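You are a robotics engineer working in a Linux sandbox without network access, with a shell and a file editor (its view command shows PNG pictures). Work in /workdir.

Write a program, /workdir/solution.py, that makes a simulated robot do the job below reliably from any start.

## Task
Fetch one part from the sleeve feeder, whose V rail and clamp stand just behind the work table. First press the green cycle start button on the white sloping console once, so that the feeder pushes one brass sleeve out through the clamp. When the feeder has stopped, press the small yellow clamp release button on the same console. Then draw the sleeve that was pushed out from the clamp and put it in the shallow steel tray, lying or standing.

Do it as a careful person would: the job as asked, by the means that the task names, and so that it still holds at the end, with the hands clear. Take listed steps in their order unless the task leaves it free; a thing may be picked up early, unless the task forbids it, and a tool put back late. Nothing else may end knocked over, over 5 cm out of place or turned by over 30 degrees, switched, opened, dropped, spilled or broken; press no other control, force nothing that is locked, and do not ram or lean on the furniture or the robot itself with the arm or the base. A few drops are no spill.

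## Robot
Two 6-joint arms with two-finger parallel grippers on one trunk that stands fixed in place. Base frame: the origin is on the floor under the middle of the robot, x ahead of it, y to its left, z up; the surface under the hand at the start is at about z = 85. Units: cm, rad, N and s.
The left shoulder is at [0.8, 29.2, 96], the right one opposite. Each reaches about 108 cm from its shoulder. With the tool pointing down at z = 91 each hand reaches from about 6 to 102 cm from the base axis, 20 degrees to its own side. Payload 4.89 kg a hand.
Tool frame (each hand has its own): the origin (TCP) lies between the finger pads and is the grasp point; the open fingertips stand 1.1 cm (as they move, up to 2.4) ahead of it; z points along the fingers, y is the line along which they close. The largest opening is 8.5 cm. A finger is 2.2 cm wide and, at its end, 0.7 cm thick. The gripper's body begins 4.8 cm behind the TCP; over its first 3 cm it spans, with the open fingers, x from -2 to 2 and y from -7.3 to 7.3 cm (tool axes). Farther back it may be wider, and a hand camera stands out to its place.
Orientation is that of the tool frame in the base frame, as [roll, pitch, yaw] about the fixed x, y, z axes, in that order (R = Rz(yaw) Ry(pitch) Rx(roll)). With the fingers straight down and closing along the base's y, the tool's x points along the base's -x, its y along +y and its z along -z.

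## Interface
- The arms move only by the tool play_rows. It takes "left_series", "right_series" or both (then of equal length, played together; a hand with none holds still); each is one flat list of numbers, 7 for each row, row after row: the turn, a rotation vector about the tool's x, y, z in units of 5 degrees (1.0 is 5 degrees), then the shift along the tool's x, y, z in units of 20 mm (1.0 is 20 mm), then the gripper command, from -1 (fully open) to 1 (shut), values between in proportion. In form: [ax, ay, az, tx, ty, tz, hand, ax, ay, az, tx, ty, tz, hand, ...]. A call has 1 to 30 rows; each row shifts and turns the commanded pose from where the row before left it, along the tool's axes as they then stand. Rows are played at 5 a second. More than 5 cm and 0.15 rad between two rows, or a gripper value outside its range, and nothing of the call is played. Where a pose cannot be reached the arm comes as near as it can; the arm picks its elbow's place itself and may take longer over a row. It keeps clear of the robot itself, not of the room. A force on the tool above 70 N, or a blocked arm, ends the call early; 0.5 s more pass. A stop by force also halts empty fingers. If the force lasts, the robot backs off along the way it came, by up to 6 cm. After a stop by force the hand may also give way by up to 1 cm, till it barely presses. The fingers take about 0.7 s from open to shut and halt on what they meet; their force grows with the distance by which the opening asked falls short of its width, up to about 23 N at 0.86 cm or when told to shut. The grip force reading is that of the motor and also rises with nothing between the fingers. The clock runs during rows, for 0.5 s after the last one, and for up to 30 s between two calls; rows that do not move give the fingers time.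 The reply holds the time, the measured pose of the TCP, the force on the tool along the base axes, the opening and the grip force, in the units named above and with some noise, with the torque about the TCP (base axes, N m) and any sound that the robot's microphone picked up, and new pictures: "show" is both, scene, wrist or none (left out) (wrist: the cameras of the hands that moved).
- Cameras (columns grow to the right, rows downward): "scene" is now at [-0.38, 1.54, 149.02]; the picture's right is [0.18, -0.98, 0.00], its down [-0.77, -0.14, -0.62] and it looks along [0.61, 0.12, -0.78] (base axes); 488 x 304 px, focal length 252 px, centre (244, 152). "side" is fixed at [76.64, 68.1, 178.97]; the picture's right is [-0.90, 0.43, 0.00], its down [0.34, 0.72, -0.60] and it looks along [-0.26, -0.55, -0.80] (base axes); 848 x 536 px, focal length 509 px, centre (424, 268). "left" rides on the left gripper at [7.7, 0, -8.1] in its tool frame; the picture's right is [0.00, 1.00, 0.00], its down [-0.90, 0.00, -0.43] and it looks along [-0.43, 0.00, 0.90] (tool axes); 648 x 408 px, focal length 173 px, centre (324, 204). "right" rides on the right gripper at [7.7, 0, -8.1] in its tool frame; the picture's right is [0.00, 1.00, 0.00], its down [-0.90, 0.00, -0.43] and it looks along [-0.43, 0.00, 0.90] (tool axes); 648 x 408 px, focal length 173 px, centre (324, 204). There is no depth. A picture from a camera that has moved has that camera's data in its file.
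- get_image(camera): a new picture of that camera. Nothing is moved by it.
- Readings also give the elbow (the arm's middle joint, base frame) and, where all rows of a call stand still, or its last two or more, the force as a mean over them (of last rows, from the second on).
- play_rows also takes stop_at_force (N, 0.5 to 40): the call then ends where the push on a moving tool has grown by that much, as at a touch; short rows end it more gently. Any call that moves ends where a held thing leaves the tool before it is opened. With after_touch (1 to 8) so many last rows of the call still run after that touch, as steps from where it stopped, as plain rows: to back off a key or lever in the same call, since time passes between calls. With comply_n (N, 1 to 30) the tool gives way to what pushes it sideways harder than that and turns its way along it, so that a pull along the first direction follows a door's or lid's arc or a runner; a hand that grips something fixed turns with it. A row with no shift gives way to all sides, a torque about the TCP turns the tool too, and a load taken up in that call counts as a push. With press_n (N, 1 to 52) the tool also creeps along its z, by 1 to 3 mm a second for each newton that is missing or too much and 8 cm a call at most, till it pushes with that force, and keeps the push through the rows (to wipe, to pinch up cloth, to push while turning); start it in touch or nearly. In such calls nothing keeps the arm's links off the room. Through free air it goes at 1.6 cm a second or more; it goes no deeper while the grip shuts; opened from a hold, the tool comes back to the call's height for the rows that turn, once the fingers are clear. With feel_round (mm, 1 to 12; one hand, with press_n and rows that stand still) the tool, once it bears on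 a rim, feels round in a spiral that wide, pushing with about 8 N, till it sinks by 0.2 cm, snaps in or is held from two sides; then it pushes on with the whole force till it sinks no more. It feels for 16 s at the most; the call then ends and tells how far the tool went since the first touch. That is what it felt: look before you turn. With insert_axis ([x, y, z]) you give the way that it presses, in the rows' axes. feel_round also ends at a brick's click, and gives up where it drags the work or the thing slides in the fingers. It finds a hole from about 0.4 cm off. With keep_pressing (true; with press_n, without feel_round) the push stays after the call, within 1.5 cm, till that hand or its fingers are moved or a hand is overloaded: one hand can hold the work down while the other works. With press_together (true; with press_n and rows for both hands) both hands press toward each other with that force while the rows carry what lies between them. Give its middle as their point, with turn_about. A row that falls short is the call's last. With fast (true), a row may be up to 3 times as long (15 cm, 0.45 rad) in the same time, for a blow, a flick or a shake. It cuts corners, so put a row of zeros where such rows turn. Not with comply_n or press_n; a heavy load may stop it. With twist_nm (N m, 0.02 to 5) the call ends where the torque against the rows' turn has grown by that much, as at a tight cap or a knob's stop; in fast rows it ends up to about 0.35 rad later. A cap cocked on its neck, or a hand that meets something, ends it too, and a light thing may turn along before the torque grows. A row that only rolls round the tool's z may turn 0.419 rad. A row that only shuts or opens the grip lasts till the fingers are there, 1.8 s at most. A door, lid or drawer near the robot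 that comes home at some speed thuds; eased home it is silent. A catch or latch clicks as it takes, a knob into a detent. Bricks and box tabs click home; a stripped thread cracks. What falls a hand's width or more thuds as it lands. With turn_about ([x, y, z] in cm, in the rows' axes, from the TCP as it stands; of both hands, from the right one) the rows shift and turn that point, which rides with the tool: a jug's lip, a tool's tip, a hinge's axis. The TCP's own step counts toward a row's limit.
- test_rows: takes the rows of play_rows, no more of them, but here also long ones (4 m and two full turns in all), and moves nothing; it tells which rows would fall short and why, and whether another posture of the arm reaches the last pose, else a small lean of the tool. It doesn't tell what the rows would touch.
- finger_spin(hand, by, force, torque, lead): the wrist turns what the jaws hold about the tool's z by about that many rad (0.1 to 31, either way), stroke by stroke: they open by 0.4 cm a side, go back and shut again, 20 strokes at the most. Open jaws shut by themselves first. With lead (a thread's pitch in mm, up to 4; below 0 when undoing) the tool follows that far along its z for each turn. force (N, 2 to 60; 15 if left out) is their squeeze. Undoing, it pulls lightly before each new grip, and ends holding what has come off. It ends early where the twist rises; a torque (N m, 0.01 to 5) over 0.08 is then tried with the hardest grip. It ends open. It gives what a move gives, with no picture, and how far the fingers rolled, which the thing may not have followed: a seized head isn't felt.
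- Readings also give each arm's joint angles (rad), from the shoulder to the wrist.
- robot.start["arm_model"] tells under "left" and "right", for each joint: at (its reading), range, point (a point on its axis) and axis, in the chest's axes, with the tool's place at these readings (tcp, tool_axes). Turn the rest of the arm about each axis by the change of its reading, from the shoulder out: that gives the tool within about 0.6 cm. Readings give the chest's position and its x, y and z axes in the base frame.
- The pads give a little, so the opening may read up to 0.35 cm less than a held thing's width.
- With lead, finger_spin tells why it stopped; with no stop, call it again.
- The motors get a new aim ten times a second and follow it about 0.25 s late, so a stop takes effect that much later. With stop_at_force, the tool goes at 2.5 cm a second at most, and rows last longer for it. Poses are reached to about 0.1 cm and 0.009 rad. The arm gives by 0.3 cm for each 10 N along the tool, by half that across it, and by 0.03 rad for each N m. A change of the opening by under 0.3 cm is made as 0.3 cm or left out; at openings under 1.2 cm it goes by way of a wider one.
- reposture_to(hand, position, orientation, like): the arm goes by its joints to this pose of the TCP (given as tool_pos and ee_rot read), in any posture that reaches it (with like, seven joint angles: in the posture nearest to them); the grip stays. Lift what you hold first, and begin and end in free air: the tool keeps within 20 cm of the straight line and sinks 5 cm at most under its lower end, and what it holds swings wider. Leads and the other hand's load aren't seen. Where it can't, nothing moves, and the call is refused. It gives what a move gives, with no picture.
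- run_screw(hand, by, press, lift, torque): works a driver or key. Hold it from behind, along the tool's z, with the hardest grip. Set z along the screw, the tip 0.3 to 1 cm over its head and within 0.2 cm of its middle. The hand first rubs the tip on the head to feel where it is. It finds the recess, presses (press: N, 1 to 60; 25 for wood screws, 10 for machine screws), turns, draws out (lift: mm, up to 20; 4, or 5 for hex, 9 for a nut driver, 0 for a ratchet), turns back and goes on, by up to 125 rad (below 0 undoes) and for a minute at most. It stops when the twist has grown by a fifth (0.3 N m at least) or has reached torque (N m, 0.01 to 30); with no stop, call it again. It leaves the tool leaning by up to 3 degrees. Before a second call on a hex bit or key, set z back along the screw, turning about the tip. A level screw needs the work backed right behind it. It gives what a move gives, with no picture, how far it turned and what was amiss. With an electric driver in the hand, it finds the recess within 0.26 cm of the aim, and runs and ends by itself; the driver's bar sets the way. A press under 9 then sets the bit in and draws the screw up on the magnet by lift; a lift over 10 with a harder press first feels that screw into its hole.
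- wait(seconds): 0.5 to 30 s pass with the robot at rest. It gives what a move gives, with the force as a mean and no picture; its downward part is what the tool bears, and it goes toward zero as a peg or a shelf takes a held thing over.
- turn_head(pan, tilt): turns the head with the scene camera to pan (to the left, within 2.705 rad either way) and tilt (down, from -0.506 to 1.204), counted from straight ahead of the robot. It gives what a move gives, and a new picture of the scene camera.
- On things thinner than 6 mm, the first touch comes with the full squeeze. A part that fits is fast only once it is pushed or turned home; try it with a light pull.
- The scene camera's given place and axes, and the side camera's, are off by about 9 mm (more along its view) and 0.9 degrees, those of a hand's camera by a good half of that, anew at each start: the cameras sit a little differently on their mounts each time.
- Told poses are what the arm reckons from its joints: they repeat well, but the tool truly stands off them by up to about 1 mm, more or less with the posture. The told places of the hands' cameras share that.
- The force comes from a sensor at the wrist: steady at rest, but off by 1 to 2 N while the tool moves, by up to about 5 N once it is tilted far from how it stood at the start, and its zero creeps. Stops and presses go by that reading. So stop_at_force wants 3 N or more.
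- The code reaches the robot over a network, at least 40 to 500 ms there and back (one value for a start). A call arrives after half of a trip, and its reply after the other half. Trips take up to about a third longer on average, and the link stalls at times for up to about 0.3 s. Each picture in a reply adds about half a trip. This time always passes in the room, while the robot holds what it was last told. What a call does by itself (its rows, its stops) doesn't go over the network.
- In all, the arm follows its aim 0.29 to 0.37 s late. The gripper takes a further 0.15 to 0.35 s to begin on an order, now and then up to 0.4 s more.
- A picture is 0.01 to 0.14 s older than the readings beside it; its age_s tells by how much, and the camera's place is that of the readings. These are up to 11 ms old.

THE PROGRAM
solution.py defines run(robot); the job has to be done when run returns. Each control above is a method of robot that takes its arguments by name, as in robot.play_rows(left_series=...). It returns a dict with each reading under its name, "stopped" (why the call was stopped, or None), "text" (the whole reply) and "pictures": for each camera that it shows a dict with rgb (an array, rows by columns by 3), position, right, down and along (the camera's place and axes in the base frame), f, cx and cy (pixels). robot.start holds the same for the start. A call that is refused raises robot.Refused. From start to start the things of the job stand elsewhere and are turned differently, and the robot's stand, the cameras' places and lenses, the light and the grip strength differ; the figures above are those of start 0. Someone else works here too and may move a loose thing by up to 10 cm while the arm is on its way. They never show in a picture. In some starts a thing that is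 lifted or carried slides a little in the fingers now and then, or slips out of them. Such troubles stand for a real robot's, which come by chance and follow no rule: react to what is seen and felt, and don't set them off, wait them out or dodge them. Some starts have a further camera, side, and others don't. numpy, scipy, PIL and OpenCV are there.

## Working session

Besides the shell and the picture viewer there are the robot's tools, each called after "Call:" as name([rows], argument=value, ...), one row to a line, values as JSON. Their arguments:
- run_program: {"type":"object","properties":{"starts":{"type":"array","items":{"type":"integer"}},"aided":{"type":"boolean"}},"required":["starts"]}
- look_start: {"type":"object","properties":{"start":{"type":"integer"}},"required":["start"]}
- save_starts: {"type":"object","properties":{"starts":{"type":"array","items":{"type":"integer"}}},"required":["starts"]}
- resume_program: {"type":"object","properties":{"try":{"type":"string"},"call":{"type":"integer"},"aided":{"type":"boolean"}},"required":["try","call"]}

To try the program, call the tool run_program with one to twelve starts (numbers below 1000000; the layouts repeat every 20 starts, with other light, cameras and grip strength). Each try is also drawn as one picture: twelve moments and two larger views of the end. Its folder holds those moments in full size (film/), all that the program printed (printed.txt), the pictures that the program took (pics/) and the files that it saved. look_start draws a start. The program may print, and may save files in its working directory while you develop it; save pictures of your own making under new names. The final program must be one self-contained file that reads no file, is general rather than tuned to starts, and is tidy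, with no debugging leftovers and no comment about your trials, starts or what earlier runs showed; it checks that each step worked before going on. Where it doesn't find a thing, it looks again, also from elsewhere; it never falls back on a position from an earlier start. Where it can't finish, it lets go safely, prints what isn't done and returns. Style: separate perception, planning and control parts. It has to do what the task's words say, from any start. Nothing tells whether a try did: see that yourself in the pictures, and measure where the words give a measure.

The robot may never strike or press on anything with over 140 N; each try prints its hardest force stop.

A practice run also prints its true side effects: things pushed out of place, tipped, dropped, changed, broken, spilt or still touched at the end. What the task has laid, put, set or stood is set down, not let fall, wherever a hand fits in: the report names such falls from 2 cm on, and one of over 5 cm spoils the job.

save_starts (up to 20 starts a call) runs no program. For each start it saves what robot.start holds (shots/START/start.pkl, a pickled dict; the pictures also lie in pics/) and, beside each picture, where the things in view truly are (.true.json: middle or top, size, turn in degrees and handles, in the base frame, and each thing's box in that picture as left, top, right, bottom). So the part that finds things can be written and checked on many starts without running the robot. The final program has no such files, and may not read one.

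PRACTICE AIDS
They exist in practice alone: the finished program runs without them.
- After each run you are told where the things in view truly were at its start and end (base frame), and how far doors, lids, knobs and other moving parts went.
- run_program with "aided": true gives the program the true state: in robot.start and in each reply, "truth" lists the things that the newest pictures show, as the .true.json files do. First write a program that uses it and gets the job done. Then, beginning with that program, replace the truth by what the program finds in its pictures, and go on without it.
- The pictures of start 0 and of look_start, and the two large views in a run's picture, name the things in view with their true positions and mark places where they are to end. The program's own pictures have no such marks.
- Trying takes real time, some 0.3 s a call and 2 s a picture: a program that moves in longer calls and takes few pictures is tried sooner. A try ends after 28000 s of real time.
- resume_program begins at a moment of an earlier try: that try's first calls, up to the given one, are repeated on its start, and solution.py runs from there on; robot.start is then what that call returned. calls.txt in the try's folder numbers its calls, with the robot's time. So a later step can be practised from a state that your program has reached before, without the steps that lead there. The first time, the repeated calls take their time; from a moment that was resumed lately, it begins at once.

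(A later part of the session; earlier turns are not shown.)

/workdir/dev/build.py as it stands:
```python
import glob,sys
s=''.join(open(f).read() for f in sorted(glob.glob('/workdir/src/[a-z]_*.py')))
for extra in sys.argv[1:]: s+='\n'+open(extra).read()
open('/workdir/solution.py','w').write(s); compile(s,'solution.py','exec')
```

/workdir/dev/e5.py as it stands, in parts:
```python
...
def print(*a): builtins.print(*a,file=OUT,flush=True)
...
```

Call:
run_program(starts=[27,31,45], aided=true)

```text
start 27: the program ran to its end; ended at 133 s after 94 calls; force stops 0; side effects: rail sleeve on the floor; hex key was pushed out of place; sanding block was pushed out of place; rail sleeve was dropped, not set down; picture: runs/017_start27/film.png
truly, at the start (base frame, cm): cycle start button middle [92.5, 3.2, 95.8], slid to -0.0 (shut 0.0, open 0.4); clamp release button middle [92.5, -12.0, 95.8], slid to -0.0 (shut 0.0, open 0.4); brass sleeve middle [103.5, 38.3, 104.8], turned 180.0 degrees; blank tray top [44.2, 2.1, 85.4], turned -44.0 degrees; steel tray middle [44.2, 2.1, 86.1], turned -44.0 degrees; turned brass sleeve middle [67.0, 18.0, 88.3], turned 20.0 degrees; gauge plunger middle [71.0, -41.0, 105.2], slid to -0.0 (shut 0.0, open 5.2); parts scale tare button middle [62.9, -6.5, 86.9], slid to -0.0 (shut 0.0, open 0.2)
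truly, at the end (base frame, cm): cycle start button middle [92.5, 3.2, 95.8], slid to -0.0 (shut 0.0, open 0.4); clamp release button middle [92.5, -12.0, 95.8], slid to -0.0 (shut 0.0, open 0.4); brass sleeve middle [132.9, 37.0, 2.7], turned 154.0 degrees; blank tray top [44.2, 2.1, 85.4], turned -44.0 degrees; clamp pad middle [103.1, 36.1, 109.2], slid to 0.0 (shut 0.0, open 0.8); brass sleeve middle [103.5, 38.1, 104.8], turned -176.0 degrees; brass sleeve middle [103.5, 44.8, 104.8], turned 0.0 degrees; brass sleeve middle [103.5, 51.5, 104.8], turned -2.0 degrees; turned brass sleeve middle [74.4, 45.0, 88.9], turned -74.0 degrees; turned brass sleeve middle [74.4, 30.0, 88.9], turned -27.0 degrees; brass sleeve middle [77.9, 55.5, 88.3], turned -168.0 degrees; brass sleeve middle [103.5, 59.3, 104.8], turned 180.0 degrees; blue-ringed brass sleeve middle [85.0, 26.5, 88.2], turned -121.0 degrees; pocket tray middle [70.5, 37.5, 85.8], turned -90.0 degrees; brass sleeve middle [67.5, 56.0, 88.3], turned 145.0 degrees; transfer slide middle [111.2, 53.9, 107.3], slid to 10.99 (shut 0.0, open 11.0)
truly, parts that move: cycle start button slides from 0 (shut) to 4 (open) mm: -0 at the start, -0 to -0 on the way, -0 at the end; clamp release button slides from 0 (shut) to 4 (open) mm: -0 at the start, -0 to -0 on the way, -0 at the end; gauge plunger slides from 0 (shut) to 52 (open) mm: -0 at the start, -0 to -0 on the way, -0 at the end; parts scale tare button slides from 0 (shut) to 2 (open) mm: -0 at the start, -0 to -0 on the way, -0 at the end; slide back button slides from 0 (shut) to 4 (open) mm: -0 at the start, -0 to -0 on the way, -0 at the end; clamp pad slides from 0 (shut) to 8 (open) mm: 0 at the start, 0 to 3.5 on the way, 0 at the end; slide out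 button slides from 0 (shut) to 4 (open) mm: -0 at the start, -0 to -0 on the way, -0 at the end; clamp button slides from 0 (shut) to 4 (open) mm: -0 at the start, -0 to -0 on the way, -0 at the end
The sleeve slipped out of the fingers; looking for it.
Stopped, because the sleeve got away and was not found again. Not done: put it in the tray.

start 31: the program ran to its end; ended at 226 s after 137 calls; force stops 0; side effects: none; picture: runs/017_start31/film.png
truly, at the start (base frame, cm): cycle start button middle [92.5, 8.2, 95.8], slid to -0.0 (shut 0.0, open 0.4); clamp release button middle [92.5, -7.0, 95.8], slid to -0.0 (shut 0.0, open 0.4); brass sleeve middle [103.5, 43.3, 104.8], turned 180.0 degrees; blank tray top [43.3, 31.6, 85.4], turned -13.0 degrees; turned brass sleeve middle [67.0, 23.0, 88.3], turned 20.0 degrees; steel tray middle [43.3, 31.6, 86.1], turned -13.0 degrees; turned brass sleeve middle [74.4, 35.0, 88.9], turned -27.0 degrees; pocket tray middle [70.5, 42.5, 85.8], turned -90.0 degrees; turned brass sleeve middle [78.5, 22.0, 88.3], turned 67.0 degrees
truly, at the end (base frame, cm): cycle start button middle [92.5, 8.2, 95.8], slid to -0.0 (shut 0.0, open 0.4); clamp release button middle [92.5, -7.0, 95.8], slid to -0.0 (shut 0.0, open 0.4); brass sleeve middle [43.4, 31.6, 88.7], turned 158.0 degrees; blank tray top [43.3, 31.6, 85.4], turned -13.0 degrees; steel tray middle [43.3, 31.6, 86.1], turned -13.0 degrees; turned brass sleeve middle [66.1, 21.8, 88.3], turned 16.0 degrees; parts scale tare button middle [62.9, -1.5, 86.9], slid to -0.0 (shut 0.0, open 0.2); parts scale middle [71.5, 4.0, 85.9], turned -90.0 degrees; gauge plunger middle [71.0, -36.0, 105.2], slid to -0.0 (shut 0.0, open 5.2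); turned brass sleeve middle [74.4, 35.0, 88.9], turned -27.0 degrees; turned brass sleeve middle [78.5, 22.0, 88.3], turned 67.0 degrees; pocket tray middle [70.6, 42.6, 85.8], turned -90.0 degrees
truly, parts that move: cycle start button slides from 0 (shut) to 4 (open) mm: -0 at the start, -0 to -0 on the way, -0 at the end; clamp release button slides from 0 (shut) to 4 (open) mm: -0 at the start, -0 to -0 on the way, -0 at the end; gauge plunger slides from 0 (shut) to 52 (open) mm: -0 at the start, -0 to -0 on the way, -0 at the end; parts scale tare button slides from 0 (shut) to 2 (open) mm: -0 at the start, -0 to -0 on the way, -0 at the end; slide back button slides from 0 (shut) to 4 (open) mm: -0 at the start, -0 to -0 on the way, -0 at the end; slide out button slides from 0 (shut) to 4 (open) mm: -0 at the start, -0 to -0 on the way, -0 at the end; clamp button slides from 0 (shut) to 4 (open) mm: -0 at the start, -0 to -0 on the way, -0 at the end; ram back button slides from 0 (shut) to 4 (open) mm: -0 at the start, -0 to -0 on the way, -0 at the end
The sleeve slipped out of the fingers; looking for it.
The sleeve slipped out of the fingers; looking for it.
Done: the sleeve is in the tray.

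start 45: the program ran to its end; ended at 156 s after 106 calls; force stops 0; side effects: sanding block was pushed out of place; rail sleeve was dropped, not set down; picture: runs/017_start45/film.png
truly, at the start (base frame, cm): cycle start button middle [87.5, 3.2, 95.8], slid to -0.0 (shut 0.0, open 0.4); clamp release button middle [87.5, -12.0, 95.8], slid to -0.0 (shut 0.0, open 0.4); brass sleeve middle [98.5, 38.3, 104.8], turned 180.0 degrees; blank tray top [41.1, -6.5, 85.4], turned -114.0 degrees; gauge plunger middle [66.0, -41.0, 105.2], slid to -0.0 (shut 0.0, open 5.2); turned brass sleeve middle [62.0, 18.0, 88.3], turned 20.0 degrees; steel tray middle [41.1, -6.5, 86.1], turned -114.0 degrees; parts scale tare button middle [57.9, -6.5, 86.9], slid to -0.0 (shut 0.0, open 0.2); parts scale middle [66.5, -1.0, 85.9], turned -90.0 degrees; cleaning cloth middle [66.0, -22.0, 85.3], its own corners [[59.3, -16.1, 85.1], [59.2, -16.7, 85.3], [59.6, -16.6, 85.4], [59.9, -16.2, 85.6]], 27% lying open; turned brass sleeve middle [73.5, 17.0, 88.3], turned 67.0 degrees; turned brass sleeve middle [69.4, 30.0, 88.9], turned -27.0 degrees; feeder emergency stop middle [83.3, -26.8, 95.9], slid to 0.0 (shut 0.0, open 0.8)
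truly, at the end (base frame, cm): cycle start button middle [87.5, 3.2, 95.8], slid to -0.0 (shut 0.0, open 0.4); clamp release button middle [87.5, -12.0, 95.8], slid to -0.0 (shut 0.0, open 0.4); brass sleeve middle [96.2, 37.7, 87.7], turned -9.0 degrees; blank tray top [41.1, -6.5, 85.4], turned -114.0 degrees; clamp pad middle [98.1, 36.1, 109.2], slid to 0.0 (shut 0.0, open 0.8); brass sleeve middle [98.5, 44.8, 104.8], turned 0.0 degrees; brass sleeve middle [98.5, 38.1, 104.8], turned -179.0 degrees; brass sleeve middle [98.5, 51.5, 104.8], turned 0.0 degrees; brass sleeve middle [98.5, 58.9, 104.8], turned 180.0 degrees; turned brass sleeve middle [69.4, 45.0, 88.9], turned -74.0 degrees; transfer slide middle [106.2, 53.9, 107.3], slid to 10.99 (shut 0.0, open 11.0); sanding block middle [81.0, 49.7, 86.5], turned -75.0 degrees; turned brass sleeve middle [69.4, 30.0, 88.9], turned -27.0 degrees; brass sleeve middle [73.0, 55.5, 88.3], turned -168.0 degrees; blue-ringed brass sleeve middle [80.0, 26.5, 88.2], turned -121.0 degrees; pocket tray middle [65.5, 37.5, 85.8], turned -90.0 degrees
truly, parts that move: cycle start button slides from 0 (shut) to 4 (open) mm: -0 at the start, -0 to -0 on the way, -0 at the end; clamp release button slides from 0 (shut) to 4 (open) mm: -0 at the start, -0 to -0 on the way, -0 at the end; gauge plunger slides from 0 (shut) to 52 (open) mm: -0 at the start, -0 to -0 on the way, -0 at the end; parts scale tare button slides from 0 (shut) to 2 (open) mm: -0 at the start, -0 to -0 on the way, -0 at the end; feeder emergency stop slides from 0 (shut) to 8 (open) mm: 0 at the start, 0 to 0 on the way, 0 at the end; slide back button slides from 0 (shut) to 4 (open) mm: -0 at the start, -0 to -0 on the way, -0 at the end; clamp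 pad slides from 0 (shut) to 8 (open) mm: 0 at the start, 0 to 3.5 on the way, 0 at the end; clamp button slides from 0 (shut) to 4 (open) mm: -0 at the start, -0 to -0 on the way, -0 at the end
The sleeve slipped out of the fingers; looking for it.
Stopped, because the sleeve got away and was not found again. Not done: put it in the tray.
```

```bash
cd /workdir && for s in 27 45; do echo == $s; grep -n -A14 'DROP' runs/017_start$s/out.txt | cut -c1-230; done; echo == 31; grep -n -A40 'DROP' runs/017_start31/out.txt | cut -c1-200 | head -90
```

```text
== 27
48:DROP at [ 81.87  21.63 108.05]
49-87.0 set_opening play_rows left [81.78, 21.61, 108.04] F [-1.1, 1.6, -0.3] w 8.53 0.1  
50-88.2 _c3 play_rows left [76.99, 22.34, 108.89] F [-0.1, 1.4, 0.0] w 8.53 0.1  
51-89.3 set_opening play_rows left [77.0, 22.31, 108.91] F [0.0, 1.3, -0.2] w 8.53 0.1  ['heard: thud, thud']
52-92.9 locate_loose_sleeve wait left [77.0, 22.31, 108.9] F [-0.2, 1.4, -0.4] w 8.53 0.1  
53-93.9 travel play_rows right [42.0, -41.97, 129.94] F [-0.6, 0.3, -0.7] w 8.53 0.0  
54-97.8 travel play_rows left [49.93, 15.07, 126.1] F [0.0, 0.0, -0.4] w 8.53 0.1  
55-99.7 travel play_rows left [66.05, 18.02, 125.92] F [-0.6, -0.7, 0.0] w 8.53 0.1  
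56-    find_tray Tray(centre=([44.24,  2.07, 85.4 ]), yaw=np.float64(-0.7653981633974478)) rating 0.97
57-    find_new_brass [([86.5, 42. , 85. ])] 
58-    TRUE [([132.9, 37.0, 2.7], 154.0, 90)]
59-104.0 travel play_rows left [82.89, 52.92, 109.27] F [-0.9, -0.2, 0.5] w 8.53 0.1  
60-106.2 travel play_rows left [82.94, 30.99, 109.24] F [-0.8, -0.1, 0.0] w 8.53 0.0  
61-    find_resting_sleeve None rating 0.05
62-    centre None TRUE [([132.9, 37.0, 2.7], 154.0, 90)]
== 45
48:DROP at [ 64.93  15.72 108.01]
49-91.0 set_opening play_rows left [64.94, 15.73, 108.0] F [0.0, 1.0, -2.7] w 8.53 0.1  ['heard: thud']
50-92.2 _c3 play_rows left [60.48, 17.81, 108.92] F [0.2, 0.5, -2.7] w 8.53 0.1  
51-93.3 set_opening play_rows left [60.47, 17.78, 108.91] F [-0.2, 0.2, -2.8] w 8.53 0.1  
52-97.0 locate_loose_sleeve wait left [60.47, 17.78, 108.9] F [0.2, 0.7, -2.6] w 8.53 0.0  
53-98.0 travel play_rows right [42.01, -42.06, 129.96] F [1.3, 0.0, -0.7] w 8.53 0.0  
54-101.7 travel play_rows left [49.92, 14.96, 125.98] F [0.1, -0.5, -0.2] w 8.53 0.1  
55-103.7 travel play_rows left [66.01, 18.06, 126.06] F [-0.3, -0.5, -0.5] w 8.53 0.2  
56-    find_tray Tray(centre=([40.91, -6.62, 85.4 ]), yaw=np.float64(1.1480972450961737)) rating 0.88
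57-    find_new_brass [([96. , 37.5, 85. ]), ([70. , -4.5, 85. ]), ([75., 50., 85.]), ([83.5, 53.5, 85. ])] 
58-    TRUE [([96.2, 37.7, 87.7], -9.0, 90)]
59-107.1 travel play_rows left [73.79, 6.35, 109.22] F [-0.3, 0.2, -0.4] w 8.53 0.1  
60-109.5 travel play_rows left [60.84, -11.39, 109.28] F [0.0, 0.2, -0.5] w 8.53 0.0  
61-    find_resting_sleeve None rating 0.16
62-    centre None TRUE [([96.2, 37.7, 87.7], -9.0, 90)]
== 31
48:DROP at [ 60.18  42.42 108.02]
49-95.1 set_opening play_rows left [60.19, 42.42, 108.01] F [-0.7, 0.8, -0.2] w 8.51 0.0  ['heard: thud']
50-96.4 _c3 play_rows left [57.05, 46.22, 108.92] F [-0.2, 0.3, -0.2] w 8.51 0.0  
51-97.6 set_opening play_rows left [57.07, 46.22, 108.91] F [-0.2, 0.5, -0.4] w 8.51 0.1  
52-101.3 locate_loose_sleeve wait left [57.07, 46.22, 108.91] F [-0.1, 0.5, -0.2] w 8.51 0.0  
53-102.3 travel play_rows right [41.99, -42.08, 129.98] F [0.0, -0.5, -0.1] w 8.49 0.1  
54-105.7 travel play_rows left [49.94, 15.07, 126.02] F [0.1, 0.5, -0.1] w 8.51 0.1  
55-107.7 travel play_rows left [66.08, 18.02, 125.96] F [-1.0, 0.5, 0.1] w 8.51 0.1  
56-    find_tray Tray(centre=([43.33, 31.54, 85.4 ]), yaw=np.float64(-0.2317993877991487)) rating 0.97
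57-    find_new_brass [([66.5, 50.5, 85. ])] 
58-    TRUE [([66.1, 49.3, 89.0], 154.0, 102)]
59-112.3 travel play_rows left [65.95, 61.54, 109.51] F [-0.7, 0.1, -0.2] w 8.51 0.0  
60-114.7 travel play_rows left [69.22, 39.75, 109.32] F [-0.5, 0.5, 0.0] w 8.51 0.1  
61-    find_resting_sleeve Sleeve(mouth=([64.63, 46.34, 88.95]), axis=([0.47, 0.88, 0.  ])) rating 0.62
62-    centre [66.2  49.3  88.95] TRUE [([66.1, 49.3, 89.0], 154.0, 102)]
63-121.0 feel play_rows left [66.19, 49.29, 107.21] F [0.0, -0.7, 0.2] w 8.51 0.0  
64-127.8 feel play_rows left [66.16, 49.34, 92.26] F [-0.3, 0.0, 0.5] w 8.51 0.1  
65-129.5 feel play_rows left [66.15, 49.36, 90.24] F [-0.5, -0.2, 0.3] w 8.51 0.1  
66-131.8 set_opening play_rows left [66.24, 49.5, 90.4] F [1.0, 4.3, 4.1] w 6.72 35.7  
67-134.4 travel play_rows left [66.13, 49.24, 107.04] F [0.0, 0.1, -6.2] w 6.72 35.6  
68-136.4 _c3 play_rows left [73.21, 33.12, 103.94] F [-0.9, 0.7, -6.0] w 6.72 35.4  
69:DROP at [ 73.21  33.12 103.94]
70-138.0 set_opening play_rows left [73.22, 33.14, 103.99] F [-0.8, 0.6, -0.2] w 8.51 0.1  
71-139.2 travel play_rows left [73.19, 33.12, 108.0] F [-0.9, 0.6, -0.9] w 8.51 0.0  
72-140.4 set_opening play_rows left [73.19, 33.12, 107.99] F [-0.7, 0.8, -0.9] w 8.51 0.1  
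73-144.1 locate_loose_sleeve wait left [73.19, 33.12, 107.99] F [-0.9, 0.7, -1.2] w 8.51 0.1  
74-145.1 travel play_rows right [41.97, -41.95, 129.98] F [0.2, -0.4, -0.2] w 8.49 0.1  
75-147.7 travel play_rows left [49.92, 15.01, 126.06] F [0.1, 0.0, -0.3] w 8.51 0.0  
76-149.7 travel play_rows left [66.07, 18.02, 125.94] F [-0.6, 0.4, -0.4] w 8.51 0.1  
77-    find_tray Tray(centre=([43.33, 31.54, 85.4 ]), yaw=np.float64(-0.2317993877991487)) rating 0.96
78-    find_new_brass [([68.5, 28.5, 85. ]), ([65.5, 19. , 85. ])] 
79-    TRUE [([67.7, 27.5, 88.3], 161.0, 0)]
80-153.4 travel play_rows left [71.23, 39.2, 109.54] F [-0.8, 0.4, -0.1] w 8.51 0.1  
81-155.7 travel play_rows left [66.63, 17.68, 109.56] F [-0.7, 0.8, -0.6] w 8.51 0.1  
82-    find_resting_sleeve Sleeve(mouth=([67.6 , 27.45, 91.9 ]), axis=([-0., -0., -1.])) rating 0.67
83-    centre [67.6  27.45 88.55] TRUE [([67.7, 27.5, 88.3], 161.0, 0)]
84-162.7 feel play_rows left [67.62, 27.5, 106.97] F [-0.1, 0.2, 0.1] w 8.51 0.1  
85-169.5 feel play_rows left [67.64, 27.49, 92.79] F [-0.2, 0.3, 1.3] w 8.51 0.4 stopped in row 30 (left hand): the force on the tool changed by as much as was asked; the commanded pose now lies on th
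86-170.7 set_opening play_rows left [67.63, 27.48, 92.8] F [-0.1, 0.4, 0.9] w 8.51 0.3  
87-173.1 travel play_rows left [67.58, 27.47, 107.94] F [-0.3, 0.5, -0.6] w 8.51 0.0  
88-175.3 feel play_rows left [67.59, 27.47, 107.06] F [-0.2, 0.0, 0.3] w 8.51 0.0  
89-182.3 feel play_rows left [67.6, 27.44, 92.79] F [0.0, 0.9, 1.8] w 8.51 0.2 stopped in row 30 (left hand): the force on the tool changed by as much as was asked; the commanded pose now lies on the 
90-183.5 set_opening play_rows left [67.59, 27.43, 92.8] F [0.0, 0.7, 1.3] w 8.51 0.3  
91-185.9 travel play_rows left [67.53, 27.39, 107.96] F [0.1, 0.1, -0.7] w 8.51 0.1  
92-189.3 feel play_rows left [67.65, 27.49, 107.02] F [-0.1, 0.1, 0.4] w 8.51 0.0  
93-196.1 feel play_rows left [67.6, 27.54, 92.06] F [0.3, 0.4, -0.1] w 8.51 0.0  
94-197.8 feel play_rows left [67.59, 27.54, 90.06] F [0.0, 0.0, -0.1] w 8.51 0.1  
95-200.2 set_opening play_rows left [67.61, 27.51, 90.08] F [-0.3, -0.1, 0.3] w 5.36 36.5  
96-202.8 travel play_rows left [67.5, 27.51, 107.07] F [-0.5, -0.1, -6.1] w 5.36 34.5  
97-205.4 travel play_rows left [46.95, 35.09, 107.17] F [0.2, 0.4, -5.9] w 5.36 34.1  
98-    find_tray Tray(centre=([43.33, 31.54, 85.4 ]), yaw=np.float64(-0.24179938779914867)) rating 0.86
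99-208.4 travel play_rows left [43.3, 31.59, 96.3] F [0.1, 0.2, -5.4] w 5.36 34.4  
100-210.2 feel play_rows left [43.34, 31.53, 94.17] F [-0.1, 0.4, -5.5] w 5.36 33.9  
101-214.4 feel play_rows left [43.34, 31.57, 90.56] F [-0.3, -0.2, -5.3] w 5.36 34.3 stopped in row 18 (left hand): the force on the tool changed by as much as was asked; the commanded pose now lies o
102-215.6 play wait left [43.35, 31.57, 90.59] F [-0.2, 0.0, -5.7] w 5.36 34.7  
103-217.2 set_opening play_rows left [43.35, 31.57, 90.59] F [-0.2, -0.1, -0.2] w 7.41 0.1  
104-219.2 travel play_rows left [43.38, 31.59, 107.96] F [-0.4, 0.2, -0.1] w 7.41 0.1  
105-220.6 set_opening play_rows left [43.36, 31.59, 107.98] F [-0.4, 0.2, -0.3] w 8.51 0.0  
106-223.3 travel play_rows left [51.12, 40.73, 109.37] F [-0.4, -0.6, -0.2] w 8.51 0.2  
107-225.8 travel play_rows left [45.2, 19.57, 109.3] F [-0.2, 0.6, 0.0] w 8.51 0.1  
108-    find_tray Tray(centre=([43.23, 31.54, 85.4 ]), yaw=np.float64(-0.23179938779914866)) rating 0.99
109-    find_resting_sleeve Sleeve(mouth=([43.48, 31.54, 91.6 ]), axis=([-0., -0., -1.])) rating 0.66
```

View /workdir/runs/017_start45/film.png

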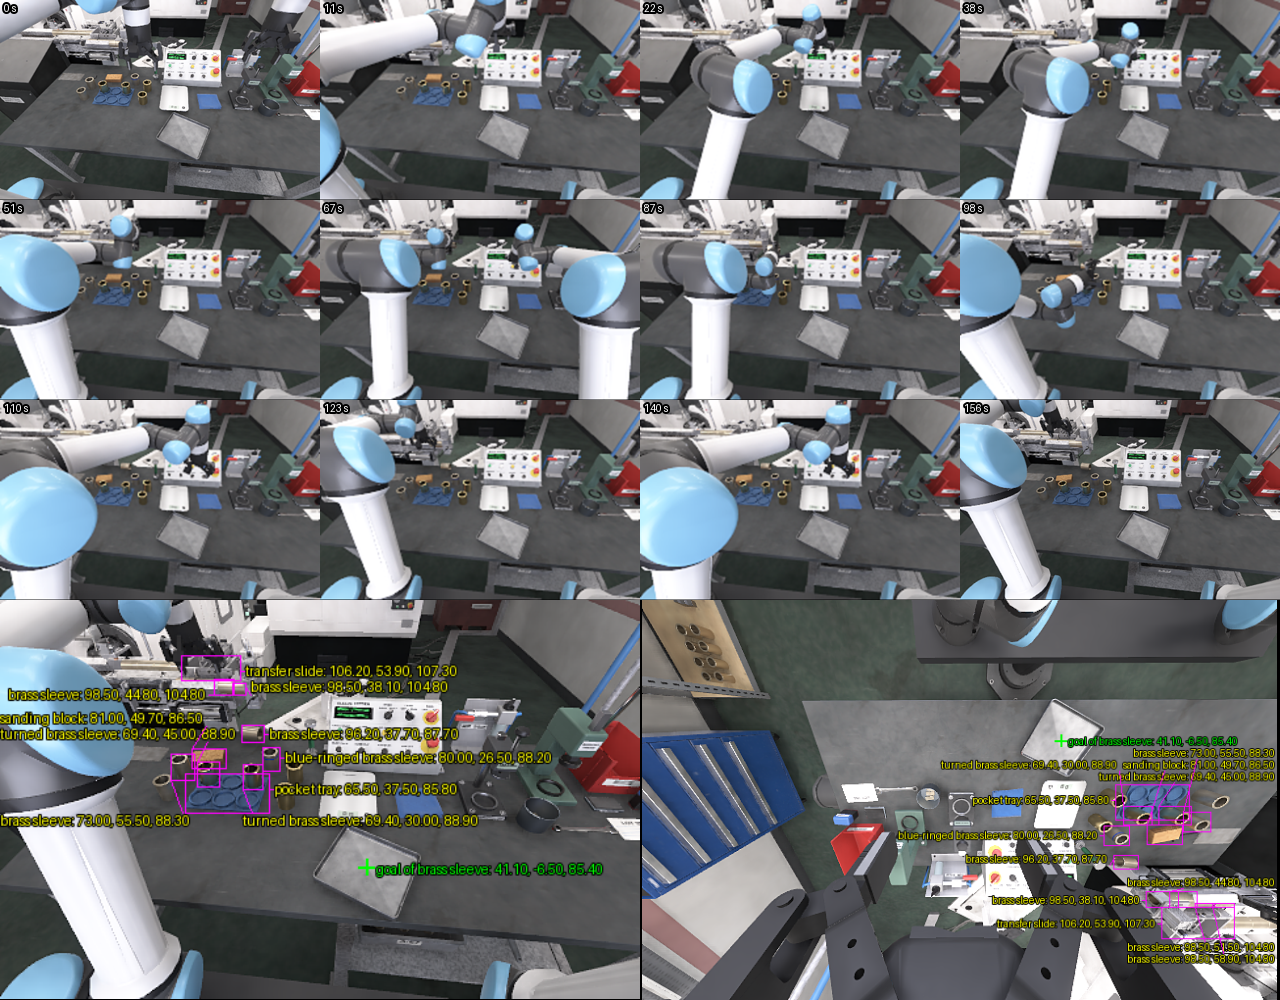

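```bash
cd /workdir && python - <<'E'
s=open('src/a_head.py').read().rstrip('\n')+'\n'; open('src/a_head.py','w').write(s)
E
python dev/build.py && python - <<'E'
import re
s=open('/workdir/solution.py').read()
print('triple blanks',[s[:m.start()].count('\n')+1 for m in re.finditer(r'\n\n\n\n',s)])
print('single blank before top-level',[s[:m.start()].count('\n')+1 for m in re.finditer(r'[^\n]\n\n(def |class |@dataclass)',s) if not s[:m.start()+1].split('\n')[-1].startswith('#')])
print(max(map(len,s.split('\n'))), len(s.split('\n')))
print(re.findall(r'truth|open\(|pickle|_log',s))
E
python -m pyflakes solution.py 2>&1 | head; md5sum solution.py
```

```text
triple blanks []
single blank before top-level []
109 1091
[]
python3.13: No module named pyflakes
e680c62e000042a15eca1a086a47b753  solution.py
```

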